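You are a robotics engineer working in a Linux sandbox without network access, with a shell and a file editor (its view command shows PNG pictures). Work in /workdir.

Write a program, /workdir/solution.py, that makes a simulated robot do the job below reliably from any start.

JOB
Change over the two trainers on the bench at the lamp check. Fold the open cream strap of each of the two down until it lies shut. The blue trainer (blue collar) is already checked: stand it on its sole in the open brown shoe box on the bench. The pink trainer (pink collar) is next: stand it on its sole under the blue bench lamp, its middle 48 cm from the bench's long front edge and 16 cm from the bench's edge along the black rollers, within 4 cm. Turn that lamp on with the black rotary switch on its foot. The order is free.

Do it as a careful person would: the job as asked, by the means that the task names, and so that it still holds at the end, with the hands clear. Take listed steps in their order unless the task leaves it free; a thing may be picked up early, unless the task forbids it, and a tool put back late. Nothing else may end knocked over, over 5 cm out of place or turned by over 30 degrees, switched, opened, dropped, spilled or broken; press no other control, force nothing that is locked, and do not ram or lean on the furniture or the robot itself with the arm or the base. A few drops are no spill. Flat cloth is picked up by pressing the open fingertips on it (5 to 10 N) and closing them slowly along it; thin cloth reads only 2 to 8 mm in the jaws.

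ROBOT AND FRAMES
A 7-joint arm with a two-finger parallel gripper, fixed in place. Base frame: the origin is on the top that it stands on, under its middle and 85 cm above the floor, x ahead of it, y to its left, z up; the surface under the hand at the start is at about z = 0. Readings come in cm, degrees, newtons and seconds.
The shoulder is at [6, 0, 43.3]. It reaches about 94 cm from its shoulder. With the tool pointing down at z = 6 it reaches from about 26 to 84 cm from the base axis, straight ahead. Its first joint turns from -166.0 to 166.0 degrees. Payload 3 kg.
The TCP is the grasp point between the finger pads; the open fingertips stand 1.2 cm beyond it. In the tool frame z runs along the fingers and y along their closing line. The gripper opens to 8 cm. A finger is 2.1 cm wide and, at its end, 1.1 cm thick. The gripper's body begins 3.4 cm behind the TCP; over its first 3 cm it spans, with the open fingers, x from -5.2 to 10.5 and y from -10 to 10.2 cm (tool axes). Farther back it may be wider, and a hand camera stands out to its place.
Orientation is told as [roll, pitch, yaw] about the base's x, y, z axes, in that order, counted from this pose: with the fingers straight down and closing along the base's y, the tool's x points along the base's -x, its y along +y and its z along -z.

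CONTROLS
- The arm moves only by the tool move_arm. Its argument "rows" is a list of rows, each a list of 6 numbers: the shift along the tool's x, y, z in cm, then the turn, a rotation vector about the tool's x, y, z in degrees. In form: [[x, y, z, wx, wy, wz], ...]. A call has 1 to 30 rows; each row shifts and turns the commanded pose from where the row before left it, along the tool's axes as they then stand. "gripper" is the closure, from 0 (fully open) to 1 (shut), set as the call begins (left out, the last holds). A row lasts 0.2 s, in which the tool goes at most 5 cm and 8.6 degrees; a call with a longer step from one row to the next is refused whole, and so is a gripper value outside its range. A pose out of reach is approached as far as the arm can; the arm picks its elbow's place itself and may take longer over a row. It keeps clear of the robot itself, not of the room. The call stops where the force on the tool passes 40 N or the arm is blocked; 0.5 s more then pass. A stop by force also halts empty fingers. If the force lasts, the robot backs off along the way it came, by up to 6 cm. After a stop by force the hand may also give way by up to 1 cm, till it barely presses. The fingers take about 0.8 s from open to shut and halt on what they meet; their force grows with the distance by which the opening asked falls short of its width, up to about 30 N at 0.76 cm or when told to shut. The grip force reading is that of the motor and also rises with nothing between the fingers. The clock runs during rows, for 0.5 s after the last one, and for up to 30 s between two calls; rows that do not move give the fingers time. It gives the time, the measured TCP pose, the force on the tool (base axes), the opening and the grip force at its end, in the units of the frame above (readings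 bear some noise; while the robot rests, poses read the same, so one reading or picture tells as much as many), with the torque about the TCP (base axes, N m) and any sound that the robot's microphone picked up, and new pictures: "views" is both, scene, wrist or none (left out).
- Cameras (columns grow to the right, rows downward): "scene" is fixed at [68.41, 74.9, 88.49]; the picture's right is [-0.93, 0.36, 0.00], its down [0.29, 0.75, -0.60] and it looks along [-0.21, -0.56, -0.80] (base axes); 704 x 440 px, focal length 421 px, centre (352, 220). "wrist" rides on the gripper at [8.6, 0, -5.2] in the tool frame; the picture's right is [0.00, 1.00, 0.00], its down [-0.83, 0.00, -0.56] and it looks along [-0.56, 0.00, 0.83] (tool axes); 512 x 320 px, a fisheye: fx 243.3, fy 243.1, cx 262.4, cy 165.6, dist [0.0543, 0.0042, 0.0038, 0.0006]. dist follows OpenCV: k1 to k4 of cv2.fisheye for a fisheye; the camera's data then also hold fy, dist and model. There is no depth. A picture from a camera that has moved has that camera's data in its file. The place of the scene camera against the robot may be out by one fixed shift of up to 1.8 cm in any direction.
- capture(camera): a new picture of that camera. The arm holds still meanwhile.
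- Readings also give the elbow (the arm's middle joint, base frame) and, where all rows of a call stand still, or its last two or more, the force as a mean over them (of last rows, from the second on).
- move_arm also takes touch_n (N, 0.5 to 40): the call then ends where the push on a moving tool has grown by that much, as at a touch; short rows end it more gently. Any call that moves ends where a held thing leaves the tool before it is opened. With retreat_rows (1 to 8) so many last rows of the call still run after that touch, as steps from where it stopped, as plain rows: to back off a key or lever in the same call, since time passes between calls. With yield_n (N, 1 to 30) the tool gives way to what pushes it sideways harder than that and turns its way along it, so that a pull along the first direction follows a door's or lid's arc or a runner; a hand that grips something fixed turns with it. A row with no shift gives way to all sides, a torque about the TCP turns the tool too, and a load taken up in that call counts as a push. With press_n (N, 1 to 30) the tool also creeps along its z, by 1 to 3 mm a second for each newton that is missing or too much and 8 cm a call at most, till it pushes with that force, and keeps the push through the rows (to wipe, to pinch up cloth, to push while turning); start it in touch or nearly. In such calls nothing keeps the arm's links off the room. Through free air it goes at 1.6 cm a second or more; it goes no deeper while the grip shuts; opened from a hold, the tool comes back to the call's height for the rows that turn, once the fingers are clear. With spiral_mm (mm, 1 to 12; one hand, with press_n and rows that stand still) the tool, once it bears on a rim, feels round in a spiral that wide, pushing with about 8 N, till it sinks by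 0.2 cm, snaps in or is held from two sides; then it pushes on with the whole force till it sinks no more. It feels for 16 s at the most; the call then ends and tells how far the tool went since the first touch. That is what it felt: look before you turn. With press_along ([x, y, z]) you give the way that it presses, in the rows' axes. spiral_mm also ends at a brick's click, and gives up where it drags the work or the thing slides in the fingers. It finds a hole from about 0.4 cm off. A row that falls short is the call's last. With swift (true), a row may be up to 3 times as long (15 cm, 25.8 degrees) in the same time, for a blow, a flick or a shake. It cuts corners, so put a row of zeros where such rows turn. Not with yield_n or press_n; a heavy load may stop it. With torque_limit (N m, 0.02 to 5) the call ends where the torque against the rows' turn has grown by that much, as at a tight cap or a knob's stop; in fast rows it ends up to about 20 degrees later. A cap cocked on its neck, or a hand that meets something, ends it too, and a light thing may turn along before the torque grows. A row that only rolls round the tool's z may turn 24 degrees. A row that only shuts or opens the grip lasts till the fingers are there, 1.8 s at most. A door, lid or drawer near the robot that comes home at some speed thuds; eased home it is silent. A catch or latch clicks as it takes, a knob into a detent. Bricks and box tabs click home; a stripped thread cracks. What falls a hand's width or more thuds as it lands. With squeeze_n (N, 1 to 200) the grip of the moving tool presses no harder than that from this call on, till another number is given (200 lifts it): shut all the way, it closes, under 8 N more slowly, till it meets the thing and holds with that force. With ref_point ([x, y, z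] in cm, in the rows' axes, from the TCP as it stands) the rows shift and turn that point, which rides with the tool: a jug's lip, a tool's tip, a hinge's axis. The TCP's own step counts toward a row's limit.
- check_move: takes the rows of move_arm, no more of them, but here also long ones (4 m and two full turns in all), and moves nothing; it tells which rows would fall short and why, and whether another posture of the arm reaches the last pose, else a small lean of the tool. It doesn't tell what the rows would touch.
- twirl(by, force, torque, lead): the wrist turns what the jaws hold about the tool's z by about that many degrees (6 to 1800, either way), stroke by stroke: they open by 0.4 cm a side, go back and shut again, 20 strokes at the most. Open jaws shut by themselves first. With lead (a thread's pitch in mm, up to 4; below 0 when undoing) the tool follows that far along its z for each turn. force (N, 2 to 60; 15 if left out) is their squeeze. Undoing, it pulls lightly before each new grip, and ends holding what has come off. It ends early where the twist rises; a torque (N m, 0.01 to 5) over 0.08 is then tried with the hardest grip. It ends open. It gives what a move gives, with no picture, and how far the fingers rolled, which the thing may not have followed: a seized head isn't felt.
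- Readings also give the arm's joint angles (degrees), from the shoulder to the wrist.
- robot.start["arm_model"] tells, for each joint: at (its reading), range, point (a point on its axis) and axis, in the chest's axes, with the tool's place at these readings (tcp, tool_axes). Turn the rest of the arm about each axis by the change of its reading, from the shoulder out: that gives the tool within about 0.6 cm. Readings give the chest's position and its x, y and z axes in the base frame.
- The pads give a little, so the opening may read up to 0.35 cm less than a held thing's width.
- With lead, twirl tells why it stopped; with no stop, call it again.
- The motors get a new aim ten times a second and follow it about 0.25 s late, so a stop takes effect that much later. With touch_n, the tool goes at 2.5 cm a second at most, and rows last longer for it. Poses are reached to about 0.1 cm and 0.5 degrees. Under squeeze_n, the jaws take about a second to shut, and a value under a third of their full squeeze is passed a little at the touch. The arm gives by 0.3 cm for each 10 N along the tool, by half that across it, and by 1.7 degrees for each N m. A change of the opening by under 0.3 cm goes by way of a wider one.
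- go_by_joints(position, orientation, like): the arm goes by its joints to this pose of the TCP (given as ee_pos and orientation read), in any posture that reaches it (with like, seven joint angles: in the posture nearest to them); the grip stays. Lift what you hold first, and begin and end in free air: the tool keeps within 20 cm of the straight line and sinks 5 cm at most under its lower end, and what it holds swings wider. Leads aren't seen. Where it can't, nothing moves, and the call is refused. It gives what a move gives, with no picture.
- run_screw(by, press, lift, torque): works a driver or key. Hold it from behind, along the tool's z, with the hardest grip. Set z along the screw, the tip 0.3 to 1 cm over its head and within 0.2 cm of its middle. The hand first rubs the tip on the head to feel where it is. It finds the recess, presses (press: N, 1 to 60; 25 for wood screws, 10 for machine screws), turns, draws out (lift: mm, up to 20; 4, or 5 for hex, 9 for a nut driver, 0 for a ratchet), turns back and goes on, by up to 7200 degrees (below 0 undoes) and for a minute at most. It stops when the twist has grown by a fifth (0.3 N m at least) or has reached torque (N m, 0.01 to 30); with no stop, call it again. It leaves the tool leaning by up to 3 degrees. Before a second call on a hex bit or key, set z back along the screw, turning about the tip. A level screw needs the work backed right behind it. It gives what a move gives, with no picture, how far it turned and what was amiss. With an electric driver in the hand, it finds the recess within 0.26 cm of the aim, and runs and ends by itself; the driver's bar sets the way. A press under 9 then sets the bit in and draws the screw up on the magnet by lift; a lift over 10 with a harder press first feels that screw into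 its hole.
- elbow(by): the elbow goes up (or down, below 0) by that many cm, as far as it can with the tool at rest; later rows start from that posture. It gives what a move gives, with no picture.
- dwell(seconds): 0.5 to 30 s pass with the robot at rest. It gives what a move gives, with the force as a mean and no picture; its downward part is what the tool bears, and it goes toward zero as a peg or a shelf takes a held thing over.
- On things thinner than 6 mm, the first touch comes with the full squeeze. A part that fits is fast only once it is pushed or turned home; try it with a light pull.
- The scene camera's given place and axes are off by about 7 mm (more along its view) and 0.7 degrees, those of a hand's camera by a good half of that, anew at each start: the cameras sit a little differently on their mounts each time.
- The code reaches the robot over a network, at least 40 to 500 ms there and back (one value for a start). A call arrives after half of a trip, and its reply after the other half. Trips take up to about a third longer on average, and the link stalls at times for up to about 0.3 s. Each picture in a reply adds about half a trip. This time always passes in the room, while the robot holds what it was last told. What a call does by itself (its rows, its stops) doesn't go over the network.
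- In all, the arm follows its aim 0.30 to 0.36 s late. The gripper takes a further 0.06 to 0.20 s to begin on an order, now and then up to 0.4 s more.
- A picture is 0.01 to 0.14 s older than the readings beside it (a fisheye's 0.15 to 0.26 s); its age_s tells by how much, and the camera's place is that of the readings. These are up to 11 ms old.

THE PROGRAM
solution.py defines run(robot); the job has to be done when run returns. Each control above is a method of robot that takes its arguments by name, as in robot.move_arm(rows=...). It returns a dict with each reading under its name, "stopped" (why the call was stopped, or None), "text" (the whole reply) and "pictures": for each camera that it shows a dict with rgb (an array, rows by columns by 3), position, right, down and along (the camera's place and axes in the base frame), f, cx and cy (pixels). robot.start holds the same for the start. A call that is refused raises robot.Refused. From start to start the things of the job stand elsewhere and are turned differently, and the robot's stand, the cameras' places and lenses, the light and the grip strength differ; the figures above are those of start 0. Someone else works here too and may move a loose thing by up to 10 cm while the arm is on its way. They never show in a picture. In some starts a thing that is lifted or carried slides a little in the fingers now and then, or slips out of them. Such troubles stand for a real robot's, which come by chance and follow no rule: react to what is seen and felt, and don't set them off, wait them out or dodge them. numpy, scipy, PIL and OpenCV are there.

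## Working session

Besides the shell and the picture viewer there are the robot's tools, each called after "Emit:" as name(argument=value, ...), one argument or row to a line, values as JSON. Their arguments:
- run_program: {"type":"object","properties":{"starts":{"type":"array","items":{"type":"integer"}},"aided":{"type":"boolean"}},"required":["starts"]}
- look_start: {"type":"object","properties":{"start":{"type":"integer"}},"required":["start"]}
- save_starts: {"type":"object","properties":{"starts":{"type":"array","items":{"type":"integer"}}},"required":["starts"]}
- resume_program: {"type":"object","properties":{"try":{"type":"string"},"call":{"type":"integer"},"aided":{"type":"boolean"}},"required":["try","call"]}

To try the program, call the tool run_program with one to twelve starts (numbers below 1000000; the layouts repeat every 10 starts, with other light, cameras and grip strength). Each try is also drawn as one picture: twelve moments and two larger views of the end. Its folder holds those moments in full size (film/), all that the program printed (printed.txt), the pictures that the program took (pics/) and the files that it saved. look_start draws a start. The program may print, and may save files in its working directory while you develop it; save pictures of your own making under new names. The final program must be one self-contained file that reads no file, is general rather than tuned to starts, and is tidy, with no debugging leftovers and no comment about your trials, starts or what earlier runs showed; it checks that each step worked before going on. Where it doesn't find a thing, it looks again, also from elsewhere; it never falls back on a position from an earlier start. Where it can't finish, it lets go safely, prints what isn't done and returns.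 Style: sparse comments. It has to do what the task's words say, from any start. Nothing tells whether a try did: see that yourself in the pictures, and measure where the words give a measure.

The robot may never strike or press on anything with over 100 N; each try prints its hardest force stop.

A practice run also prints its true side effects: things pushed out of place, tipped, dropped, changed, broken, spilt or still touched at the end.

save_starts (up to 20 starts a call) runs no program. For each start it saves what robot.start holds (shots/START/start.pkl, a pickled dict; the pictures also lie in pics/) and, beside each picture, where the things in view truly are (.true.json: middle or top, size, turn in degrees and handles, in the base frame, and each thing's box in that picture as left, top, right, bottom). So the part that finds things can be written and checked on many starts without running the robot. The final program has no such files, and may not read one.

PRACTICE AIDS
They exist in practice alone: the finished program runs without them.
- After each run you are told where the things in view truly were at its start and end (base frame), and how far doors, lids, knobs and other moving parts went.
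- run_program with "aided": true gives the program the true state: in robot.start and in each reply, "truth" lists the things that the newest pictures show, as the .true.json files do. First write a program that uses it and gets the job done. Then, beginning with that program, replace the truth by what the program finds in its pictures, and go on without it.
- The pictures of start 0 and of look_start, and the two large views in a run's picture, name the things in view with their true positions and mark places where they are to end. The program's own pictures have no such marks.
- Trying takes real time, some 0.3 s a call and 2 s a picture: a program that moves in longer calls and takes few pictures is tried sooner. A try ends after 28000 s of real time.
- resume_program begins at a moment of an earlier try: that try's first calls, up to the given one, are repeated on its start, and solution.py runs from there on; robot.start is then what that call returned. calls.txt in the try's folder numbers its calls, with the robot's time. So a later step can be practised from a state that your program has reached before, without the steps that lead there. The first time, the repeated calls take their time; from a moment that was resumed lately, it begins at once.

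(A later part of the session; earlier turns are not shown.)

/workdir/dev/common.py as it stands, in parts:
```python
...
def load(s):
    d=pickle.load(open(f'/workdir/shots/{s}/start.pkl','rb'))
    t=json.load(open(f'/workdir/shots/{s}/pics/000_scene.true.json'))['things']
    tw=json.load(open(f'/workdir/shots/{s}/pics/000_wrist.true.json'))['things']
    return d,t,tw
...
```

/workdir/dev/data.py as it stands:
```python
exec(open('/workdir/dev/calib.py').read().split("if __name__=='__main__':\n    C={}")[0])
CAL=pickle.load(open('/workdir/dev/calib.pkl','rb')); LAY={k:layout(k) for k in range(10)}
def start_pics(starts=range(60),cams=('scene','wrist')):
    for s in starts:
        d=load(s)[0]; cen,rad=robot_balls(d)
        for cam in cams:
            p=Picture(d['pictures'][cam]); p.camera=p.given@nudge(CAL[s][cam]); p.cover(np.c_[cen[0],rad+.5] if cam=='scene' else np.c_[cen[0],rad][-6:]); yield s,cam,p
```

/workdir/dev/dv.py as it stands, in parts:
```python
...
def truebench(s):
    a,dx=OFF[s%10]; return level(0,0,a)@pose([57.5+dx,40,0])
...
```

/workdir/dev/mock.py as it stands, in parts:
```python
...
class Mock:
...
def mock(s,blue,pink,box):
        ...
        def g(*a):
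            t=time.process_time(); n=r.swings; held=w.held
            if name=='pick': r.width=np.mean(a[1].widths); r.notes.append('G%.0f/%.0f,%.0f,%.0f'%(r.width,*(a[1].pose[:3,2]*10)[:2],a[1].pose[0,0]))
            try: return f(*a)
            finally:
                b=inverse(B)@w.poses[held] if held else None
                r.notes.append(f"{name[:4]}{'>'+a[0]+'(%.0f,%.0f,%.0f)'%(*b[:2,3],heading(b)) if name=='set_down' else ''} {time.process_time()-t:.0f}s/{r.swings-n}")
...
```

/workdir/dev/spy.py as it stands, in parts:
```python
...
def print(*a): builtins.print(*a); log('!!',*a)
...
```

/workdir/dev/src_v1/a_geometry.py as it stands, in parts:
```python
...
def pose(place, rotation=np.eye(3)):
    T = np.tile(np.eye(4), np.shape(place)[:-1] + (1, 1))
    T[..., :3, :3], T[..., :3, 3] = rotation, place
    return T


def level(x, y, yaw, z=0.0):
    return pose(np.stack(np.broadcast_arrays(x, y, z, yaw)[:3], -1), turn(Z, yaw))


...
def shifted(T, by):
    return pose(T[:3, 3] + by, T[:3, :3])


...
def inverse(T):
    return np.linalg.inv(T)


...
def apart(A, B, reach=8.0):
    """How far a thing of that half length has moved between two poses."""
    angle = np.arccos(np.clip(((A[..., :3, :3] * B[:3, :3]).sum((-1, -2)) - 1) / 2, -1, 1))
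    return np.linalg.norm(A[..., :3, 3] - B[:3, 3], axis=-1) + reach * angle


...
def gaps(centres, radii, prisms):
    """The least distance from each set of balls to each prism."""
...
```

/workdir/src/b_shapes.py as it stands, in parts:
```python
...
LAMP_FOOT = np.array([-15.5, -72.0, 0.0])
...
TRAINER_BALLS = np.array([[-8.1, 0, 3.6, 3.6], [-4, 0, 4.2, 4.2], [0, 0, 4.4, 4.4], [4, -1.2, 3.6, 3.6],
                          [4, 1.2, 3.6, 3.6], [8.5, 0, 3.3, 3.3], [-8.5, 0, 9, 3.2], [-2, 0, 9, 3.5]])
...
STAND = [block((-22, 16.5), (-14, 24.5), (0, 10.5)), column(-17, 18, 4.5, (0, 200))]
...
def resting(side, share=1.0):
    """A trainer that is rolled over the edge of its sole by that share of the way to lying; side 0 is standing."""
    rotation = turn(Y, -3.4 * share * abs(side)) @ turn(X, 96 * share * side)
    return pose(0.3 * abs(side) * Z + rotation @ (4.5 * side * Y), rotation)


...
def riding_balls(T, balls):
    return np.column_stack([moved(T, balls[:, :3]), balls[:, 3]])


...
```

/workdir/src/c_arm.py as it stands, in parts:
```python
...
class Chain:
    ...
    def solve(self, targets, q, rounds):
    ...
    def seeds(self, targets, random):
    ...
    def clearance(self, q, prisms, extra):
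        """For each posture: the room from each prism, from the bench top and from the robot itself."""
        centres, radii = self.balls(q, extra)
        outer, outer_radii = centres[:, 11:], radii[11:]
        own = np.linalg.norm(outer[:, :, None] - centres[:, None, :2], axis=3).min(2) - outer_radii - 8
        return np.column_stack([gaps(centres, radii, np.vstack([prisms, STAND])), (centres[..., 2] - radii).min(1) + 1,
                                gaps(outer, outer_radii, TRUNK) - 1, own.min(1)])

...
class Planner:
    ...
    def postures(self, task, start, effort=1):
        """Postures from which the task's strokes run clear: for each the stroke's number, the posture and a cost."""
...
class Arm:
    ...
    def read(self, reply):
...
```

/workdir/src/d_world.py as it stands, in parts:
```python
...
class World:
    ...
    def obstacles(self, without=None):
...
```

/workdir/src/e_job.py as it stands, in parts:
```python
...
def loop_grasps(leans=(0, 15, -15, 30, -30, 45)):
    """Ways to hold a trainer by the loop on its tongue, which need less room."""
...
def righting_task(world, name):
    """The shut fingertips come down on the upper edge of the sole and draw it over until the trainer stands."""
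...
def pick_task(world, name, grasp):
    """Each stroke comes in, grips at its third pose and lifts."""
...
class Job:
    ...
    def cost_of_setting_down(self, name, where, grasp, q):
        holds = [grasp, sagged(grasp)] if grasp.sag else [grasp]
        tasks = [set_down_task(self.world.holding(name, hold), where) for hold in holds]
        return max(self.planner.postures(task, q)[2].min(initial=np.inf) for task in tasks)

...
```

Emit:
run_program(
  starts=[70,71,73,75,76,77],
  aided=true,
)

```text
start 70: the program ran to its end; ended at 506 s after 232 calls; force stops 0; side effects: none; picture: runs/036_start70/film.png
truly, at the start (base frame, cm): hook-and-loop strap middle [46.8, 3.5, 9.6], turned to 110.1 degrees (shut 0.0, open 120.0); left trainer middle [47.3, -3.4, 6.6], turned -172.0 degrees; hook-and-loop strap middle [41.1, 31.3, 9.6], turned to 110.1 degrees (shut 0.0, open 120.0); left trainer middle [45.2, 25.7, 6.6], turned -139.0 degrees; bench lamp switch middle [42.0, -31.0, 4.3], turned to 0.0 degrees (shut 0.0, open 60.0); conveyor speed switch middle [69.1, 14.0, 34.0], turned to 0.0 degrees (shut 0.0, open 60.0); ledge lamp switch middle [69.1, 14.0, 42.5], turned to 60.0 degrees (shut 0.0, open 60.0); conveyor stop button middle [76.3, 14.0, 34.0], slid to -0.0 (shut 0.0, open 0.4); heater switch middle [76.3, 14.0, 42.5], turned to 60.0 degrees (shut 0.0, open 60.0); conveyor start button middle [83.5, 14.0, 34.0], slid to -0.0 (shut 0.0, open 0.4); main switch middle [83.5, 14.0, 42.5], turned to 60.0 degrees (shut 0.0, open 60.0); shoe box middle [76.8, 31.6, 7.5], turned 177.0 degrees
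truly, at the end (base frame, cm): hook-and-loop strap middle [76.4, 31.7, 9.8], turned to -0.0 degrees (shut 0.0, open 120.0); left trainer middle [77.1, 31.6, 7.0], turned -4.0 degrees; hook-and-loop strap middle [41.9, -5.9, 9.4], turned to -0.0 degrees (shut 0.0, open 120.0); left trainer middle [41.5, -6.4, 6.6], turned -117.0 degrees; bench lamp switch middle [42.0, -31.0, 4.3], turned to 60.0 degrees (shut 0.0, open 60.0); conveyor speed switch middle [69.1, 14.0, 34.0], turned to 0.0 degrees (shut 0.0, open 60.0); ledge lamp switch middle [69.1, 14.0, 42.5], turned to 60.0 degrees (shut 0.0, open 60.0); conveyor stop button middle [76.3, 14.0, 34.0], slid to -0.0 (shut 0.0, open 0.4); lid middle [52.5, -28.0, 14.4], turned 180.0 degrees; conveyor roller middle [59.6, -16.9, -1.7], turned to 0.0 degrees (shut 0.0, open 360.0); heater switch middle [76.3, 14.0, 42.5], turned to 60.0 degrees (shut 0.0, open 60.0); water bottle middle [52.5, -28.0, 7.4], turned 180.0 degrees; conveyor roller middle [64.6, -16.9, -1.7], turned to 0.0 degrees (shut 0.0, open 360.0); conveyor start button middle [83.5, 14.0, 34.0], slid to -0.0 (shut 0.0, open 0.4); conveyor roller middle [69.7, -16.9, -1.7], turned to 0.0 degrees (shut 0.0, open 360.0); main switch middle [83.5, 14.0, 42.5], turned to 60.0 degrees (shut 0.0, open 60.0)
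truly, parts that move: hook-and-loop strap turns from 0 (shut) to 120 (open) degrees: 110.1 at the start, 110.1 to 110.1 on the way, 110.1 at the end; hook-and-loop strap turns from 0 (shut) to 120 (open) degrees: 110.1 at the start, 110.1 to 110.1 on the way, 110.1 at the end; bench lamp switch turns from 0 (shut) to 60 (open) degrees: 0 at the start, 0 to 60 on the way, 60 at the end; conveyor speed switch turns from 0 (shut) to 60 (open) degrees: 0 at the start, 0 to 0 on the way, 0 at the end; ledge lamp switch turns from 0 (shut) to 60 (open) degrees: 60 at the start, 60 to 60 on the way, 60 at the end; conveyor stop button slides from 0 (shut) to 4 (open) mm: -0 at the start, -0 to -0 on the way, -0 at the end; heater switch turns from 0 (shut) to 60 (open) degrees: 60 at the start, 60 to 60 on the way, 60 at the end; conveyor start button slides from 0 (shut) to 4 (open) mm: -0 at the start, -0 to -0 on the way, -0 at the end
the blue trainer slipped out of the fingers
the blue trainer slipped out of the fingers
the pink trainer slipped out of the fingers

start 71: the program ran to its end; ended at 428 s after 214 calls; force stops 0; side effects: none; picture: runs/036_start71/film.png
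truly, at the start (base frame, cm): hook-and-loop strap middle [33.0, 34.5, 9.6], turned to 110.1 degrees (shut 0.0, open 120.0); left trainer middle [33.4, 27.6, 6.6], turned -172.0 degrees; box top [33.7, 69.4, 0.5], turned 22.0 degrees; hook-and-loop strap middle [18.5, 53.5, 9.6], turned to 110.1 degrees (shut 0.0, open 120.0); left trainer middle [15.5, 47.2, 6.6], turned 159.0 degrees; bench lamp switch middle [51.6, 7.8, 4.3], turned to 0.0 degrees (shut 0.0, open 60.0); conveyor speed switch middle [38.9, 58.8, 34.0], turned to 0.0 degrees (shut 0.0, open 60.0); ledge lamp switch middle [38.9, 58.8, 42.5], turned to 60.0 degrees (shut 0.0, open 60.0); conveyor stop button middle [44.0, 63.9, 34.0], slid to -0.0 (shut 0.0, open 0.4); heater switch middle [44.0, 63.9, 42.5], turned to 60.0 degrees (shut 0.0, open 60.0); lid middle [56.9, 17.3, 14.4], turned -135.0 degrees; water bottle middle [56.9, 17.3, 7.4], turned -135.0 degrees; conveyor start button middle [49.1, 69.0, 34.0], slid to -0.0 (shut 0.0, open 0.4); main switch middle [49.1, 69.0, 42.5], turned to 60.0 degrees (shut 0.0, open 60.0)
truly, at the end (base frame, cm): hook-and-loop strap middle [33.8, 69.3, 9.9], turned to -0.0 degrees (shut 0.0, open 120.0); left trainer middle [34.5, 69.4, 7.1], turned 22.0 degrees; hook-and-loop strap middle [34.4, 24.8, 9.4], turned to -0.0 degrees (shut 0.0, open 120.0); left trainer middle [34.3, 24.1, 6.6], turned -91.0 degrees; bench UV spot top [36.8, 22.6, 0.0], turned -135.0 degrees; bench lamp switch middle [51.6, 7.8, 4.3], turned to 60.0 degrees (shut 0.0, open 60.0); conveyor speed switch middle [38.9, 58.8, 34.0], turned to 0.0 degrees (shut 0.0, open 60.0); ledge lamp switch middle [38.9, 58.8, 42.5], turned to 60.0 degrees (shut 0.0, open 60.0);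 lid middle [56.9, 17.3, 14.4], turned -135.0 degrees; conveyor stop button middle [44.0, 63.9, 34.0], slid to -0.0 (shut 0.0, open 0.4); conveyor roller middle [54.1, 30.2, -1.7], turned to 0.0 degrees (shut 0.0, open 360.0); water bottle middle [56.9, 17.3, 7.4], turned -135.0 degrees; heater switch middle [44.0, 63.9, 42.5], turned to 60.0 degrees (shut 0.0, open 60.0); conveyor roller middle [57.7, 33.8, -1.7], turned to 0.0 degrees (shut 0.0, open 360.0); shoe box middle [33.7, 69.4, 7.6], turned 22.0 degrees; conveyor roller middle [61.2, 37.3, -1.7], turned to 0.0 degrees (shut 0.0, open 360.0)
truly, parts that move: hook-and-loop strap turns from 0 (shut) to 120 (open) degrees: 110.1 at the start, 110.1 to 110.1 on the way, 110.1 at the end; hook-and-loop strap turns from 0 (shut) to 120 (open) degrees: 110.1 at the start, 110.1 to 110.1 on the way, 110.1 at the end; bench lamp switch turns from 0 (shut) to 60 (open) degrees: 0 at the start, 0 to 60 on the way, 60 at the end; conveyor speed switch turns from 0 (shut) to 60 (open) degrees: 0 at the start, 0 to 0 on the way, 0 at the end; ledge lamp switch turns from 0 (shut) to 60 (open) degrees: 60 at the start, 60 to 60 on the way, 60 at the end; conveyor stop button slides from 0 (shut) to 4 (open) mm: -0 at the start, -0 to -0 on the way, -0 at the end; heater switch turns from 0 (shut) to 60 (open) degrees: 60 at the start, 60 to 60 on the way, 60 at the end; conveyor start button slides from 0 (shut) to 4 (open) mm: -0 at the start, -0 to -0 on the way, -0 at the end
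the blue trainer slipped out of the fingers
the blue trainer slipped out of the fingers

start 73: the program ran to its end; ended at 438 s after 185 calls; force stops 0; side effects: shoe tipped; shoe was dropped, not set down; picture: runs/036_start73/film.png
truly, at the start (base frame, cm): hook-and-loop strap middle [40.8, -13.1, 9.6], turned to 110.1 degrees (shut 0.0, open 120.0); left trainer middle [43.2, -6.6, 6.6], turned -16.0 degrees; box top [74.5, 26.9, 0.5], turned -56.0 degrees; hook-and-loop strap middle [40.5, 35.0, 9.6], turned to 110.1 degrees (shut 0.0, open 120.0); left trainer middle [39.9, 28.1, 6.6], turned -180.0 degrees; bench UV spot top [42.0, -10.0, 0.0], turned -180.0 degrees; bench lamp switch middle [42.0, -31.0, 4.3], turned to 0.0 degrees (shut 0.0, open 60.0); lid middle [52.5, -28.0, 14.4], turned 180.0 degrees; water bottle middle [52.5, -28.0, 7.4], turned -180.0 degrees; outfeed curtain strip middle [87.7, -28.3, 11.2], turned to -0.0 degrees (shut 0.0, open 80.0); outfeed curtain strip middle [87.7, -17.3, 11.2], turned to -0.0 degrees (shut 0.0, open 80.0); scrap tin middle [52.5, -41.5, 3.0], turned -180.0 degrees; conveyor roller middle [59.6, -16.9, -1.7], turned to 0.0 degrees (shut 0.0, open 360.0); conveyor roller middle [64.6, -16.9, -1.7], turned to 0.0 degrees (shut 0.0, open 360.0); cement crumb middle [54.0, -40.3, 0.9], turned -180.0 degrees; outfeed curtain strip middle [87.7, -39.3, 11.2], turned to -0.0 degrees (shut 0.0, open 80.0)
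truly, at the end (base frame, cm): hook-and-loop strap middle [74.5, 33.0, 4.0], turned to 0.0 degrees (shut 0.0, open 120.0); left trainer middle [72.4, 31.2, 4.2], turned 146.0 degrees; hook-and-loop strap middle [40.9, 27.7, 9.4], turned to -0.0 degrees (shut 0.0, open 120.0); left trainer middle [40.2, 27.8, 6.6], turned -178.0 degrees; bench UV spot top [42.0, -10.0, 0.0], turned -180.0 degrees; bench lamp switch middle [42.0, -31.0, 4.3], turned to 60.0 degrees (shut 0.0, open 60.0); conveyor speed switch middle [69.1, 14.0, 34.0], turned to 0.0 degrees (shut 0.0, open 60.0); shoe box middle [74.3, 27.3, 7.6], turned -57.0 degrees; conveyor stop button middle [76.3, 14.0, 34.0], slid to -0.0 (shut 0.0, open 0.4); ledge lamp switch middle [69.1, 14.0, 42.5], turned to 60.0 degrees (shut 0.0, open 60.0); conveyor start button middle [83.5, 14.0, 34.0], slid to -0.0 (shut 0.0, open 0.4); heater switch middle [76.3, 14.0, 42.5], turned to 60.0 degrees (shut 0.0, open 60.0); main switch middle [83.5, 14.0, 42.5], turned to 60.0 degrees (shut 0.0, open 60.0); outfeed curtain strip middle [87.7, 4.7, 11.2], turned to -0.0 degrees (shut 0.0, open 80.0); upper curtain strip middle [98.9, 14.0, 35.6], turned to -0.0 degrees (shut 0.0, open 80.0); mobile phone middle [97.5, 23.5, 0.5], turned 176.0 degrees
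truly, parts that move: hook-and-loop strap turns from 0 (shut) to 120 (open) degrees: 110.1 at the start, 110.1 to 110.1 on the way, 110.1 at the end; hook-and-loop strap turns from 0 (shut) to 120 (open) degrees: 110.1 at the start, 109.8 to 110.1 on the way, 109.8 at the end; bench lamp switch turns from 0 (shut) to 60 (open) degrees: 0 at the start, 0 to 60 on the way, 60 at the end; outfeed curtain strip turns from 0 (shut) to 80 (open) degrees: -0 at the start, -0 to -0 on the way, -0 at the end; outfeed curtain strip turns from 0 (shut) to 80 (open) degrees: -0 at the start, -0 to -0 on the way, -0 at the end; conveyor roller turns from 0 (shut) to 360 (open) degrees: 0 at the start, 0 to 0 on the way, 0 at the end; conveyor roller turns from 0 (shut) to 360 (open) degrees: 0 at the start, 0 to 0 on the way, 0 at the end; outfeed curtain strip turns from 0 (shut) to 80 (open) degrees: -0 at the start, -0 to -0 on the way, -0 at the end
the blue trainer slipped out of the fingers
the blue trainer slipped out of the fingers
the arm found no clear way
the arm found no clear way
the arm found no clear way
the arm found no clear way
the arm found no clear way
Not done: stand the blue trainer in the box
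Not done: stand the pink trainer under the lamp

start 75: the program ran to its end; ended at 333 s after 130 calls; force stops 0; side effects: shoe tipped; shoe on the floor; shoe was dropped, not set down; picture: runs/036_start75/film.png
truly, at the start (base frame, cm): hook-and-loop strap middle [21.1, 30.6, 9.6], turned to 110.1 degrees (shut 0.0, open 120.0); left trainer middle [28.0, 29.9, 6.6], turned -91.0 degrees; box top [32.4, 75.7, 0.4], turned -127.0 degrees; hook-and-loop strap middle [5.1, 45.9, 9.6], turned to 110.1 degrees (shut 0.0, open 120.0); left trainer middle [11.2, 49.2, 6.6], turned -58.0 degrees; bench UV spot top [36.8, 22.6, 0.0], turned -135.0 degrees; bench lamp switch middle [51.6, 7.8, 4.3], turned to 0.0 degrees (shut 0.0, open 60.0)
truly, at the end (base frame, cm): left trainer middle [5.6, 158.0, -80.6], turned -70.0 degrees; box top [33.1, 78.1, 0.4], turned -134.0 degrees; hook-and-loop strap middle [5.1, 45.9, 9.6], turned to 109.9 degrees (shut 0.0, open 120.0); left trainer middle [11.2, 49.2, 6.6], turned -58.0 degrees; bench UV spot top [36.8, 22.6, 0.0], turned -135.0 degrees; bench lamp switch middle [51.6, 7.8, 4.3], turned to 0.0 degrees (shut 0.0, open 60.0); conveyor speed switch middle [38.9, 58.8, 34.0], turned to 0.0 degrees (shut 0.0, open 60.0); ledge lamp switch middle [38.9, 58.8, 42.5], turned to 60.0 degrees (shut 0.0, open 60.0)
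truly, parts that move: hook-and-loop strap turns from 0 (shut) to 120 (open) degrees: 110.1 at the start, 110.1 to 110.1 on the way, 110.1 at the end; hook-and-loop strap turns from 0 (shut) to 120 (open) degrees: 110.1 at the start, 109.9 to 110.1 on the way, 109.9 at the end; bench lamp switch turns from 0 (shut) to 60 (open) degrees: 0 at the start, 0 to 0 on the way, 0 at the end; conveyor speed switch turns from 0 (shut) to 60 (open) degrees: 0 at the start, 0 to 0 on the way, 0 at the end; ledge lamp switch turns from 0 (shut) to 60 (open) degrees: 60 at the start, 60 to 60 on the way, 60 at the end; conveyor stop button slides from 0 (shut) to 4 (open) mm: -0 at the start, -0 to -0 on the way, -0 at the end; heater switch turns from 0 (shut) to 60 (open) degrees: 60 at the start, 60 to 60 on the way, 60 at the end; conveyor start button slides from 0 (shut) to 4 (open) mm: -0 at the start, -0 to -0 on the way, -0 at the end
the blue trainer slipped out of the fingers
the blue trainer was not found
the blue trainer was not found
the blue trainer was not found
Not done: stand the blue trainer in the box
Not done: shut the strap of the pink trainer
Not done: turn the lamp on
Not done: stand the pink trainer under the lamp

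start 76: the program ran to its end; ended at 448 s after 173 calls; force stops 0; side effects: shoe was dropped, not set down; picture: runs/036_start76/film.png
truly, at the start (base frame, cm): hook-and-loop strap middle [23.2, 27.2, 9.6], turned to 110.1 degrees (shut 0.0, open 120.0); left trainer middle [30.1, 27.0, 6.6], turned -87.0 degrees; box top [33.8, 69.0, 0.5], turned 113.0 degrees; hook-and-loop strap middle [10.4, 40.2, 9.6], turned to 110.1 degrees (shut 0.0, open 120.0); left trainer middle [10.4, 47.1, 6.6], turned 4.0 degrees; bench UV spot top [36.8, 22.6, 0.0], turned -135.0 degrees; bench lamp switch middle [51.6, 7.8, 4.3], turned to 0.0 degrees (shut 0.0, open 60.0); conveyor speed switch middle [38.9, 58.8, 34.0], turned to 0.0 degrees (shut 0.0, open 60.0); ledge lamp switch middle [38.9, 58.8, 42.5], turned to 60.0 degrees (shut 0.0, open 60.0); conveyor stop button middle [44.0, 63.9, 34.0], slid to -0.0 (shut 0.0, open 0.4); heater switch middle [44.0, 63.9, 42.5], turned to 60.0 degrees (shut 0.0, open 60.0); lid middle [56.9, 17.3, 14.4], turned -135.0 degrees; conveyor start button middle [49.1, 69.0, 34.0], slid to -0.0 (shut 0.0, open 0.4); main switch middle [49.1, 69.0, 42.5], turned to 60.0 degrees (shut 0.0, open 60.0); water bottle middle [56.9, 17.3, 7.4], turned -135.0 degrees; conveyor roller middle [54.1, 30.2, -1.7], turned to 0.0 degrees (shut 0.0, open 360.0)
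truly, at the end (base frame, cm): hook-and-loop strap middle [30.7, 70.0, 9.9], turned to -0.0 degrees (shut 0.0, open 120.0); left trainer middle [30.7, 69.3, 7.1], turned -78.0 degrees; hook-and-loop strap middle [34.0, 24.3, 9.4], turned to 0.0 degrees (shut 0.0, open 120.0); left trainer middle [34.4, 23.7, 6.6], turned -45.0 degrees; bench UV spot top [36.8, 22.6, 0.0], turned -135.0 degrees; bench lamp switch middle [51.6, 7.8, 4.3], turned to 60.0 degrees (shut 0.0, open 60.0); conveyor speed switch middle [38.9, 58.8, 34.0], turned to 0.0 degrees (shut 0.0, open 60.0); conveyor stop button middle [44.0, 63.9, 34.0], slid to -0.0 (shut 0.0, open 0.4); shoe box middle [33.8, 69.1, 7.6], turned 113.0 degrees; ledge lamp switch middle [38.9, 58.8, 42.5], turned to 60.0 degrees (shut 0.0, open 60.0); conveyor start button middle [49.1, 69.0, 34.0], slid to -0.0 (shut 0.0, open 0.4); heater switch middle [44.0, 63.9, 42.5], turned to 60.0 degrees (shut 0.0, open 60.0); main switch middle [49.1, 69.0, 42.5], turned to 60.0 degrees (shut 0.0, open 60.0); upper curtain strip middle [60.1, 79.8, 35.6], turned to -0.0 degrees (shut 0.0, open 80.0); outfeed curtain strip middle [58.6, 65.3, 11.2], turned to -0.0 degrees (shut 0.0, open 80.0); mobile phone middle [52.3, 85.6, 0.5], turned -139.0 degrees
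truly, parts that move: hook-and-loop strap turns from 0 (shut) to 120 (open) degrees: 110.1 at the start, 110.1 to 110.1 on the way, 110.1 at the end; hook-and-loop strap turns from 0 (shut) to 120 (open) degrees: 110.1 at the start, 12.6 to 110.1 on the way, 12.6 at the end; bench lamp switch turns from 0 (shut) to 60 (open) degrees: 0 at the start, 0 to 60 on the way, 60 at the end; conveyor speed switch turns from 0 (shut) to 60 (open) degrees: 0 at the start, 0 to 0 on the way, 0 at the end; ledge lamp switch turns from 0 (shut) to 60 (open) degrees: 60 at the start, 60 to 60 on the way, 60 at the end; conveyor stop button slides from 0 (shut) to 4 (open) mm: -0 at the start, -0 to -0 on the way, -0 at the end; heater switch turns from 0 (shut) to 60 (open) degrees: 60 at the start, 60 to 60 on the way, 60 at the end; conveyor start button slides from 0 (shut) to 4 (open) mm: -0 at the start, -0 to -0 on the way, -0 at the end
the blue trainer slipped out of the fingers
no grasp suits the blue trainer
no grasp suits the blue trainer
no grasp suits the blue trainer
the pink trainer slid in the fingers
no grasp suits the blue trainer
no grasp suits the blue trainer
no grasp suits the blue trainer
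Not done: stand the blue trainer in the box

start 77: the program ran to its end; ended at 614 s after 235 calls; force stops 0; side effects: none; picture: runs/036_start77/film.png
truly, at the start (base frame, cm): hook-and-loop strap middle [34.1, 35.8, 9.6], turned to 110.1 degrees (shut 0.0, open 120.0); left trainer middle [35.0, 29.0, 6.6], turned -168.0 degrees; box top [31.7, 74.0, 0.4], turned -121.0 degrees; hook-and-loop strap middle [14.5, 38.1, 9.6], turned to 110.1 degrees (shut 0.0, open 120.0); left trainer middle [11.8, 44.4, 6.6], turned 28.0 degrees; bench UV spot top [36.8, 22.6, 0.0], turned -135.0 degrees; bench lamp switch middle [51.6, 7.8, 4.3], turned to 0.0 degrees (shut 0.0, open 60.0); lid middle [56.9, 17.3, 14.4], turned -135.0 degrees; water bottle middle [56.9, 17.3, 7.4], turned -135.0 degrees; scrap tin middle [66.5, 7.8, 3.0], turned -135.0 degrees; cement crumb middle [66.7, 9.7, 0.9], turned -135.0 degrees; cement crumb middle [64.6, 7.6, 0.9], turned -121.0 degrees; cement crumb middle [68.4, 7.9, 0.9], turned -107.0 degrees; cement crumb middle [66.4, 5.9, 0.9], turned -93.0 degrees; lid middle [46.7, -11.3, 14.4], turned -135.0 degrees; outfeed curtain strip middle [89.7, 34.2, 11.2], turned to -0.0 degrees (shut 0.0, open 80.0)
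truly, at the end (base frame, cm): hook-and-loop strap middle [31.6, 74.0, 9.8], turned to -0.0 degrees (shut 0.0, open 120.0); left trainer middle [32.1, 74.5, 7.0], turned 59.0 degrees; hook-and-loop strap middle [34.7, 24.4, 9.4], turned to -0.0 degrees (shut 0.0, open 120.0); left trainer middle [34.8, 23.7, 6.6], turned -75.0 degrees; bench lamp switch middle [51.6, 7.8, 4.3], turned to 60.0 degrees (shut 0.0, open 60.0); conveyor speed switch middle [38.9, 58.8, 34.0], turned to 0.0 degrees (shut 0.0, open 60.0); ledge lamp switch middle [38.9, 58.8, 42.5], turned to 60.0 degrees (shut 0.0, open 60.0); lid middle [56.9, 17.3, 14.4], turned -135.0 degrees; conveyor stop button middle [44.0, 63.9, 34.0], slid to -0.0 (shut 0.0, open 0.4); conveyor roller middle [54.1, 30.2, -1.7], turned to 0.0 degrees (shut 0.0, open 360.0); water bottle middle [56.9, 17.3, 7.4], turned -135.0 degrees; heater switch middle [44.0, 63.9, 42.5], turned to 60.0 degrees (shut 0.0, open 60.0); conveyor roller middle [57.7, 33.8, -1.7], turned to 0.0 degrees (shut 0.0, open 360.0); conveyor roller middle [61.2, 37.4, -1.7], turned to 0.0 degrees (shut 0.0, open 360.0); conveyor start button middle [49.1, 69.0, 34.0], slid to -0.0 (shut 0.0, open 0.4); cement cup middle [38.2, -2.8, 2.5], turned -135.0 degrees
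truly, parts that move: hook-and-loop strap turns from 0 (shut) to 120 (open) degrees: 110.1 at the start, 110.1 to 110.1 on the way, 110.1 at the end; hook-and-loop strap turns from 0 (shut) to 120 (open) degrees: 110.1 at the start, 110.1 to 116.1 on the way, 116.1 at the end; bench lamp switch turns from 0 (shut) to 60 (open) degrees: 0 at the start, 0 to 60 on the way, 60 at the end; outfeed curtain strip turns from 0 (shut) to 80 (open) degrees: -0 at the start, -0 to -0 on the way, -0 at the end; ledge lamp switch turns from 0 (shut) to 60 (open) degrees: 60 at the start, 60 to 60 on the way, 60 at the end; conveyor speed switch turns from 0 (shut) to 60 (open) degrees: 0 at the start, 0 to 0 on the way, 0 at the end; heater switch turns from 0 (shut) to 60 (open) degrees: 60 at the start, 60 to 60 on the way, 60 at the end; conveyor stop button slides from 0 (shut) to 4 (open) mm: -0 at the start, -0 to -0 on the way, -0 at the end
the fingers did not get behind the strap
the blue trainer slipped out of the fingers
the arm found no clear way
the blue trainer slipped out of the fingers
```

```bash
cd /workdir; cat > dev/rec <<'EOF'
#!/bin/bash
# recovery view of a log
/workdir/dev/lg $1 400 | grep -v "^   [0-9].* go_b n0 .* w[0-9.]* *$" | grep -v "move n1 .* w[58]\.[0-9]* *$\|move n1 .* w7\.9[0-9]* *$\|^FIND\|^PICK\|move .* w0.0[0-9]* *$" | sed -E 's/ \| box (scene|-|wrist).*//; s/ \| (blue|pink) (scene|-)[^|]*//g; s/ \| pink wrist.*t0 .*//; s/array//g; s/ +/ /g; s/ -?0\. ?\]/]/g; s/^ [0-9]+ [0-9.]+ move//' | grep -v "^ look$" | awk '/^DROP|slipped/{n='${2:-14}'} n>0{print; n--}' | cut -c1-${3:-120}
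EOF
for s in 70 71 73 75 76 77; do echo "== $s"; dev/rec 036_start$s 9 | grep "DROP\|look\|!!\|STAND\|ROLL\|grasp"; done
```

```text
== 70
DROP [ -9.5 -35. 10.1] 9.0
!! the blue trainer slipped out of the fingers
 look | blue wrist [-11.6 -33.] -131 t0 s0.61 E0.2/0/t0
 look | blue wrist [-11.6 -32.9] -132 t0 s0.48 E0.1/-1/t0
 look | blue wrist [-11.6 -33.] -132 t0 s0.69 E0.2/-1/t0
 grasp (([-1.9, 0. , 12.9]), ([ 0., 0., -1.]), (0.4, 2.6)) cpu22
DROP [-12.2 -30.7 10.9] 3.0
!! the blue trainer slipped out of the fingers
 look | blue wrist [-12.7 -37.4] -147 t0 s0.67 E0.2/-1/t0
 look| pink wrist [-12. -14.3] -140 t0 s0.58 E0.2/-1/t0
 look | blue wrist [-12.7 -37.3] -146 t0 s0.55 E0.1/0/t0
 grasp (([-6. , 0. , 9.1]), ([ 0.2, -0. , -1. ]), (4.8, 6.6)) cpu27
 look | blue HELD [-12.3 -37.2 1.3] -145 t4 E0.4/1/t6
!! the pink trainer slipped out of the fingers
 look| pink wrist [-15.9 -46.5] -118 t0 s0.62 E0.2/-1/t0
 look| pink wrist [-15.9 -46.5] -118 t0 s0.67 E0.2/-1/t0
 grasp (([-5.2, 0. , 9.6]), ([ 0.3, -0. , -1. ]), (4.8, 6.6)) cpu9
 look| pink HELD [-15.9 -46.4 1.7] -118 t1 E0.2/-1/t0
== 71
DROP [-23.3 -28. 13.9] 4.0
!! the blue trainer slipped out of the fingers
 look | blue wrist [-23.5 -27.1] 112 t0 s0.67 E0.0/-0/t0
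 look | blue wrist [-23.2 -27.2] 112 t0 s0.52 E0.4/0/t0
 look | blue wrist [-23.8 -27.2] 112 t0 s0.71 E0.3/0/t0
 grasp (([-6. , 0. , 9.1]), ([ 0.2, -0. , -1. ]), (4.8, 6.6)) cpu16
 look | blue HELD [-23.9 -27.3 1.5] 112 t2 E0.8/0/t7
DROP [-34.2 -16. 13.1] 3.0
!! the blue trainer slipped out of the fingers
 look | blue wrist [-31.5 -14.7] 131 t0 s0.69 E0.3/-1/t0
 look | blue wrist [-31.1 -15.1] 137 t0 s0.38 E0.5/5/t0
 look | blue wrist [-31.4 -14.8] 132 t0 s0.69 E0.3/-0/t0
 grasp (([-6. , 0. , 9.1]), ([ 0.2, -0. , -1. ]), (4.8, 6.6)) cpu20
 look | blue HELD [-31.7 -14.7 1.4] 132 t1 E0.5/1/t4
== 73
DROP [-14.8 -22.9 18.8] 2.0
!! the blue trainer slipped out of the fingers
 look | blue wrist [-13. -22.9] 174 t0 s0.67 E0.1/-0/t0
 look | blue wrist [-12.9 -22.7] 174 t0 s0.53 E0.2/-0/t0
 look | blue wrist [-13. -22.9] 174 t0 s0.74 E0.0/-0/t0
 grasp (([-1.9, 0. , 12.9]), ([ 0., 0., -1.]), (0.4, 2.6)) cpu25
DROP [ 5.2 -14. 17.7] 4.0
!! the blue trainer slipped out of the fingers
 look | blue wrist [ 11.2 -14.3 4.8] 146 t96 s0.66 E0.2/-0/t97
STAND_UP blue
 grasp None cpu2
 grasp None cpu2
 look | blue wrist [ 11.4 -14.2 4.8] 146 t95 s0.65 E0.3/0/t97
ROLL_UP blue
== 75
DROP [-2.4 -8.5 18.4] 9.0
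!! the blue trainer slipped out of the fingers
 look| pink wrist [-14.4 -13.5] -104 t0 s0.66 E0.2/-1/t0
 look| pink wrist [-14.4 -13.5] -104 t0 s0.56 E0.2/-1/t0
 look| pink wrist [-14.4 -13.5] -104 t0 s0.63 E0.2/-1/t0
 look| pink wrist [-14.7 -13.6] -104 t0 s0.67 E0.2/-1/t0
 look| pink wrist [-14.5 -13.6] -105 t0 s0.62 E0.0/-2/t0
 look| pink wrist [-14.4 -13.5] -104 t0 s0.58 E0.2/-1/t0
 look| pink wrist [-14.7 -13.7] -103 t0 s0.64 E0.2/0/t0
!! the blue trainer was not found
== 76
DROP [ 13.3 -13.7 17.9] 2.0
!! the blue trainer slipped out of the fingers
 look | blue wrist [ 13.5 -13.] -124 t0 s0.71 E0.5/-0/t0
 grasp None cpu3
 look | blue wrist [ 13.7 -13.] -123 t0 s0.73 E0.5/0/t0
!! no grasp suits the blue trainer
 look | blue wrist [ 13.7 -13.] -123 t0 s0.73 E0.5/0/t0
 look| pink wrist [-16.6 -14.] -41 t0 s0.61 E0.3/-0/t0
== 77
DROP [-22.2 -19.1 18.4] 4.0
!! the blue trainer slipped out of the fingers
 look | blue wrist [-21.5 -33.7 4.7] 152 t94 s0.39 E0.3/1/t96
STAND_UP blue
 grasp None cpu3
 grasp None cpu6
 look | blue wrist [-21.3 -33.9 4.8] 150 t96 s0.55 E0.3/-1/t96
ROLL_UP blue
DROP [ -2.3 -12.6 19.9] 6.0
!! the blue trainer slipped out of the fingers
 look | blue wrist [ -4.6 -14. 0.6] -38 t13 s0.71 E0.4/0/t13
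STAND_UP blue
 grasp None cpu3
 look | blue wrist [ -4.7 -13.9 0.6] -37 t13 s0.60 E0.4/1/t13
 grasp (([-1.9, 0. , 12.7]), ([ 0.2, 0.4, -0.9]), (0.4, 2.6)) cpu13
```

```bash
cd /workdir; dev/rec 036_start77 34 | grep -v "pink" | sed -n 1,62p; python - <<'EOF'
from PIL import Image
import glob
W=Image.new('RGB',(3*512,320))
for i,(s,k) in enumerate((('73',-1),('76',-1),('77',None))):
    f=sorted(glob.glob(f'/workdir/runs/036_start{s}/pics/*wrist.png'))
    import pickle
    rec=pickle.load(open(f'/workdir/runs/036_start{s}/rec.pkl','rb'))
    import numpy as np
    C=[e for e in rec if e['cam']=='wrist' and 'blue' in e['state']['fallen'] and 'blue' not in e['state']['lost']]
    e=C[-1] if k else C[0]
    W.paste(Image.fromarray(np.uint8(e['pic']['rgb'])),(512*i,0))
W.save('/tmp/m.png')
EOF
```

```text
DROP [-22.2 -19.1 18.4] 4.0
 n3 [-20.7 -13.3 28. ] F[-0.1, 1.1, -0.1] w7.98 
!! the blue trainer slipped out of the fingers
 look | blue wrist [-21.5 -33.7 4.7] 152 t94 s0.39 E0.3/1/t96
STAND_UP blue
REACH_FOR blue here
 grasp None cpu3
REACH_FOR blue aside
 grasp None cpu6
 look | blue wrist [-21.3 -33.9 4.8] 150 t96 s0.55 E0.3/-1/t96
ROLL_UP blue
!! the arm found no clear way
 look | blue wrist [-21.3 -33.9 4.8] 150 t96 s0.55 E0.3/-1/t96
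 look | blue wrist [-21.6 -33.5 4.6] 152 t94 s0.49 E0.3/2/t96
 look | blue wrist [-21.7 -33.4 4.7] 153 t94 s0.50 E0.3/3/t96
 n7 [-20.5 -26.5 10.7] F[1.4, 0.5, -0.4] w0.0 s 7: touch 
 n6 [-15.7 -15. 11.5] F[2.6, 0.6, 3.0] w0.0 click 
 look | blue wrist [-21.6 -33.6 4.6] 152 t94 s0.58 E0.3/1/t96
STAND_UP blue
REACH_FOR blue here
 grasp None cpu3
REACH_FOR blue aside
 grasp None cpu7
 look | blue wrist [-21.2 -33.9 4.8] 150 t96 s0.55 E0.3/-1/t96
ROLL_UP blue
 n20 [-20.3 -37. 10.1] F[-0.5, 0.7, 1.2] w0.0 s 18: touch 
 look | blue wrist [-19. -29.4] 149 t0 s0.63 E0.2/0/t0
 look | blue wrist [-18.7 -29.4] 148 t0 s0.64 E0.3/-1/t0
REACH_FOR blue box
 look | blue wrist [-19. -29.4] 148 t0 s0.62 E0.2/-1/t0
 grasp (([-1.9, 0. , 13.1]), ([ 0.3, -0. , -1. ]), (0.4, 2.6)) cpu18
 n12 [-17.5 -30.4 13.2] F[-0.1, -0.3, 0.5] w5.5 
 n1 [-17.5 -30.4 13.2] F[-0.2, 0.6, 0.1] w1.18 
 n4 [-17.5 -30.4 14.6] F[0.6, 0.0, -1.8] w1.18 
 look | blue HELD [-19.1 -29.4 1.4] 148 t0 E0.2/-1/t1
DROP [ -2.3 -12.6 19.9] 6.0
 n3 [ 0.8 -7.7 33.7] F[0.1, -0.1, -0.3] w8.0 thud 
!! the blue trainer slipped out of the fingers
 look | blue wrist [ -4.6 -14. 0.6] -38 t13 s0.71 E0.4/0/t13
STAND_UP blue
REACH_FOR blue here
 grasp None cpu3
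REACH_FOR blue aside
 look | blue wrist [ -4.7 -13.9 0.6] -37 t13 s0.60 E0.4/1/t13
 grasp (([-1.9, 0. , 12.7]), ([ 0.2, 0.4, -0.9]), (0.4, 2.6)) cpu13
 n13 [ -4.8 -10.3 12.9] F[-0.7, -0.3, 0.7] w5.51 
 n1 [ -4.9 -10.3 12.9] F[-1.3, 0.7, 0.2] w1.79 
 n10 [ -4.9 -12.5 15.9] F[0.4, 1.6, -1.7] w1.79 
 look | blue HELD [ -4.9 -16. 3.8] -37 t13 E0.2/2/t13
SET_DOWN aside
 look | blue HELD [-14. -34.2 4.1] -150 t0 E0.1/1/t1
 n1 [-12.1 -32.9 16.3] F[0.6, 0.6, -2.1] w1.78 
 n11 [-12.1 -32.7 12.3] F[-0.1, 0.4, -1.6] w1.78 s 10: touch 
 n3 [-12.1 -32.9 16.3] F[-0.8, 0.1, 0.2] w5.48 
 look | blue wrist [-14. -34.] -151 t0 s0.69 E0.2/-0/t0
 look | blue wrist [-13.8 -34.] -151 t0 s0.49 E0.3/0/t0
REACH_FOR blue box
 look | blue wrist [-14. -34.] -152 t0 s0.65 E0.2/-0/t0
 grasp (([-6. , 0. , 9.1]), ([ 0.2, -0. , -1. ]), (4.8, 6.6)) cpu8
 n15 [ -8.6 -31.2 9.1] F[0.5, -0.4, -0.4] w7.96 
 n4 [ -8.7 -31.2 10.5] F[-0.4, -0.4, -2.1] w5.7 
 look | blue HELD [-13.7 -33.9 1.4] -152 t3 E0.3/-0/t3
```

View /tmp/m.png

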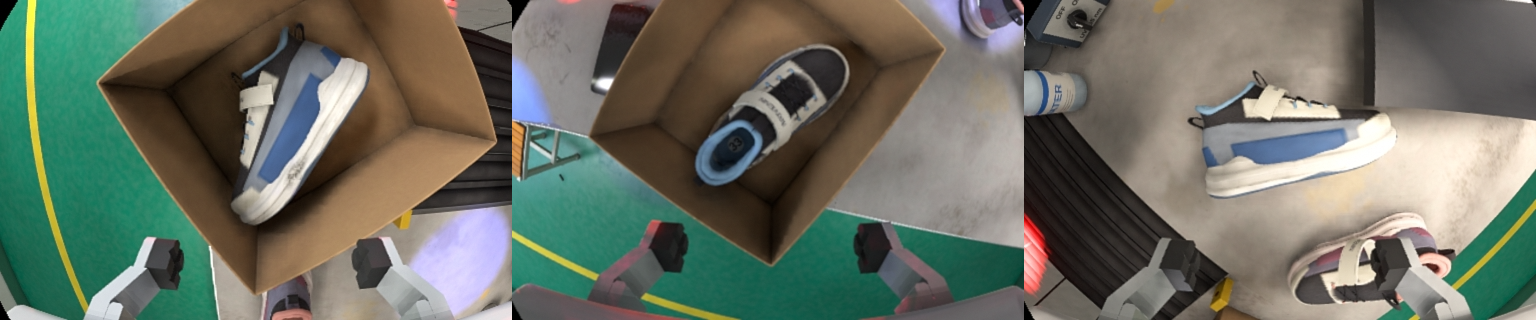

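```bash
cd /workdir; cat > dev/t_tip.py <<'EOF'
exec(open('/workdir/dev/mock.py').read().split("if __name__=='__main__':\n  for s in map")[0])
def setup(s):
    L={n:T for _,T,n in LAY[s%10]}; r=Mock(load(s)[0]); j=Job(r); r.job=j; w=j.world; B=truebench(s)
    w.bench=B; w.poses=dict(lamp=B@pose(LAMP_FOOT),blue=L['blue'],pink=L['pink'],box=L['box']); w.lost=set(); w.shut={'blue'}
    return j,w,B
def sample(w,B,g,inbox):
    while True:
        side=g.choice([-1,1]); base=shifted(resting(side),[0,6.5*side,0])
        T=(w.poses['box']@level(*g.uniform([-4,-6,0],[4,6,360]),0.4) if inbox else B@level(*g.uniform([-30,-48,0],[0,-6,360])))@base
        b=riding_balls(T,np.vstack([TRAINER_BALLS,[[-1.9,0,12.5,0.7]]]))
        if gaps(b[None,:,:3],b[:,3],np.vstack([w.obstacles('blue'),STAND])).min()>0 and (inbox or apart(T,w.poses['box'],0)>18): return T
LE=(0,25,-25,45,-45,65,-65,75,-75,85)
if __name__=='__main__':
  inbox=int(sys.argv[1]); tot=Counter()
  for s in range(int(sys.argv[2]),int(sys.argv[3])):
    j,w,B=setup(s%10); g=np.random.default_rng(s); w.poses['blue']=T=sample(w,B,g,inbox); ok=[]
    for gr in loop_grasps(LE):
        t=pick_task(w,'blue',gr); i,q,c=j.planner.postures(t,j.arm.q)
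        if len(i):
            h,a=[j.cost_of_setting_down('blue',wh,gr,q[0]) for wh in('box' if inbox else 'here','aside')]
            ok.append('%.0f/%.0f:%d%d'%(np.degrees(np.arccos(-gr.pose[2,2])),(T@gr.pose)[2,0]*10,h<99,a<99))
    t=righting_task(w,'blue'); roll=len(j.planner.postures(t,j.arm.q)[0])>0
    print(s,(inverse(w.poses['box'] if inbox else B)@T@[-1.9,0,12.8,1])[:2].round(),'roll',roll,*ok); tot[roll,any(o[-2:]!='00' for o in ok)]+=1
  print(tot)
EOF
export OMP_NUM_THREADS=1; python dev/t_tip.py 0 0 14 > /tmp/m1.txt 2>&1 & python dev/t_tip.py 1 0 14 > /tmp/m2.txt 2>&1; wait; cat /tmp/m1.txt /tmp/m2.txt
```

```text
Traceback (most recent call last):
  File "/workdir/dev/t_tip.py", line 16, in <module>
    j,w,B=setup(s%10); g=np.random.default_rng(s); w.poses['blue']=T=sample(w,B,g,inbox); ok=[]
          ~~~~~^^^^^^
  File "/workdir/dev/t_tip.py", line 4, in setup
    w.bench=B; w.poses=dict(lamp=B@pose(LAMP_FOOT),blue=L['blue'],pink=L['pink'],box=L['box']); w.lost=set(); w.shut={'blue'}
                                                        ~^^^^^^^^
KeyError: 'blue'
Traceback (most recent call last):
  File "/workdir/dev/t_tip.py", line 16, in <module>
    j,w,B=setup(s%10); g=np.random.default_rng(s); w.poses['blue']=T=sample(w,B,g,inbox); ok=[]
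          ~~~~~^^^^^^
  File "/workdir/dev/t_tip.py", line 4, in setup
    w.bench=B; w.poses=dict(lamp=B@pose(LAMP_FOOT),blue=L['blue'],pink=L['pink'],box=L['box']); w.lost=set(); w.shut={'blue'}
                                                        ~^^^^^^^^
KeyError: 'blue'
```

```bash
cd /workdir; tail -4 dev/mock.py | cut -c1-250
```

```text
            ball=lambda T:(riding_balls(T,TRAINER_BALLS)[None,:,:3],TRAINER_BALLS[:,3])
            if gaps(*ball(b),np.vstack([placed(p,TRAINER+OPEN_STRAP),placed(x,BOX),placed(B,BENCH[4:])])).min()>1.5 and gaps(*ball(p),placed(x,BOX)).min()>1.5: break
        print(*[v.round() for v in P],end=' '); mock(s%60,b,p,x)
    else: mock(s,L[BLUE],L[PINK],L[BROWN])
```

```bash
cd /workdir; sed -i "s/blue=L\['blue'\],pink=L\['pink'\],box=L\['box'\]/blue=L[BLUE],pink=L[PINK],box=L[BROWN]/" dev/t_tip.py; export OMP_NUM_THREADS=1; python dev/t_tip.py 0 0 14 > /tmp/m1.txt 2>&1 & python dev/t_tip.py 1 0 14 > /tmp/m2.txt 2>&1; wait; cat /tmp/m1.txt /tmp/m2.txt
```

```text
0 [-23. -53.] roll True 66/-5:01
1 [-28. -32.] roll False
2 [-23. -46.] roll False 47/8:01
3 [-26. -37.] roll True
4 [ -6. -39.] roll False 85/-2:01 66/5:01 76/4:01
5 [-22.  -8.] roll True
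6 [-23. -39.] roll False
7 [-12. -53.] roll True
8 [-34. -30.] roll True
9 [-22. -33.] roll True
10 [-20. -38.] roll True 47/8:11 76/4:11 66/-5:11 76/-4:11
11 [ -8. -33.] roll False
12 [-13. -40.] roll False 76/-4:01 85/-2:01 76/4:01
13 [-24. -23.] roll True
Counter({(True, False): 6, (False, False): 3, (False, True): 3, (True, True): 2})
0 [-7. -5.] roll False
1 [-8. -2.] roll False
2 [-2.  9.] roll False
3 [ 5. -5.] roll False
4 [-4. -6.] roll False
5 [ 0. 10.] roll False
6 [-7. -6.] roll False
7 [-3. -2.] roll False
8 [-2. -9.] roll False
9 [ 4. -5.] roll False
10 [-3. -8.] roll False
11 [-3.  7.] roll False
12 [1. 7.] roll False
13 [-7.  4.] roll False
Counter({(False, False): 14})
```

```bash
cd /workdir; cat > dev/t_tip2.py <<'EOF'
exec(open('/workdir/dev/t_tip.py').read().split("if __name__=='__main__':\n  inbox")[0])
def why(j,t):
    S=np.array(t.strokes)
    if not len(S): return 'none'
    ch=j.arm.chain; idx=np.repeat(np.arange(len(S)),14); q,good=ch.solve(S[idx,0],ch.seeds(S[idx,0],j.planner.random),25); room=np.inf
    for k in range(S.shape[1]):
        b=q; q,g=ch.solve(S[idx,k],q,5); good&=g&(np.abs(q-b).max(1)<30); room=np.minimum(room,ch.clearance(q,t.prisms,t.extra))
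    if not good.any(): return f'{len(S)} noIK'
    R=room[good]; b=R.min(1).argmax(); n=len(t.prisms); k=R[b].argmin()
    return f'{len(S)} ik{good.sum()} {R[b].min():.1f}@'+(str(k) if k<n else ['stand','pole','bench','trunk','trunk','own'][k-n])
for s in map(int,sys.argv[2:]):
    j,w,B=setup(s%10); g=np.random.default_rng(s); w.poses['blue']=T=sample(w,B,g,int(sys.argv[1]))
    G=[gr for gr in loop_grasps(LE) if (T@gr.pose)[2,2]<-.6]
    print(s,(inverse(B)@T@[-1.9,0,12.8,1])[:2].round(),'up',(inverse(B)@T)[:2,2].round(1),'roll',why(j,righting_task(w,'blue')),'|',*['%.0f/%.0f: %s,'%(np.degrees(np.arccos(-gr.pose[2,2])),(T@gr.pose)[2,0]*10,why(j,pick_task(w,'blue',gr))) for gr in G])
EOF
export OMP_NUM_THREADS=1; python dev/t_tip2.py 0 1 2 4 5 6 11 12 13
```

```text
1 [-28. -32.] up [-0.9 -0.5] roll 37 ik442 -1.6@17 | 47/8: 4 noIK, 66/5: 4 noIK, 76/4: 4 ik1 -5.5@stand, 47/-8: 4 noIK, 66/-5: 4 noIK, 76/-4: 4 noIK, 85/-2: 3 noIK,
2 [-23. -46.] up [-0.8 -0.6] roll 37 ik398 0.3@17 | 47/-8: 4 ik40 -1.6@bench, 66/-5: 4 ik18 0.1@9, 76/-4: 4 ik8 -1.8@14, 85/-2: 3 ik1 -2.6@14, 47/8: 4 ik44 0.7@14, 66/5: 4 ik10 -3.1@9, 76/4: 4 ik9 -1.8@14,
4 [ -6. -39.] up [0.5 0.9] roll 37 ik416 -0.1@14 | 47/-8: 4 ik21 -2.4@22, 66/-5: 4 ik26 -1.2@18, 76/-4: 4 ik26 0.6@5, 85/-2: 3 ik22 1.3@5, 47/8: 4 ik53 -2.4@22, 66/5: 4 ik50 1.0@18, 76/4: 4 ik46 1.4@14,
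5 [-22.  -8.] up [ 0.8 -0.6] roll 37 ik335 7.1@20 | 47/-8: 4 ik48 -4.7@15, 66/-5: 4 ik48 -4.2@15, 76/-4: 4 ik46 -4.7@17, 85/-2: 3 ik38 -3.9@17, 47/8: 4 ik54 -5.1@16, 66/5: 4 ik52 -5.1@16, 76/4: 4 ik46 -4.9@17,
6 [-23. -39.] up [-0.7 -0.7] roll 37 ik400 0.1@20 | 47/-8: 4 ik36 -2.1@stand, 66/-5: 4 ik14 -2.3@stand, 76/-4: 4 ik8 -2.5@stand, 85/-2: 3 noIK, 47/8: 4 ik42 -2.1@stand, 66/5: 4 ik11 -2.3@stand, 76/4: 4 ik9 -2.5@stand,
11 [ -8. -33.] up [0.6 0.8] roll 37 ik357 0.5@0 | 47/-8: 4 ik15 -5.0@21, 66/-5: 4 ik20 -4.3@17, 76/-4: 4 ik22 -3.6@17, 85/-2: 3 ik22 -2.7@17, 47/8: 4 ik54 -5.0@21, 66/5: 4 ik54 -4.3@17, 76/4: 4 ik52 -3.6@17,
12 [-13. -40.] up [ 0.9 -0.5] roll 37 ik82 -0.2@stand | 47/-8: 4 ik46 -1.9@bench, 66/-5: 4 ik49 -0.2@2, 76/-4: 4 ik47 1.5@17, 85/-2: 3 ik37 1.2@17, 47/8: 4 ik55 0.4@2, 66/5: 4 ik55 0.1@2, 76/4: 4 ik51 1.5@17,
13 [-24. -23.] up [-0.7  0.7] roll 37 ik430 5.8@14 | 47/-8: 4 ik31 -2.3@16, 66/-5: 4 ik32 -1.9@16, 76/-4: 4 ik31 -2.3@16, 85/-2: 3 ik11 -2.0@16, 47/8: 4 ik48 -2.3@16, 66/5: 4 ik43 -1.9@16, 76/4: 4 ik23 -2.3@16,
```

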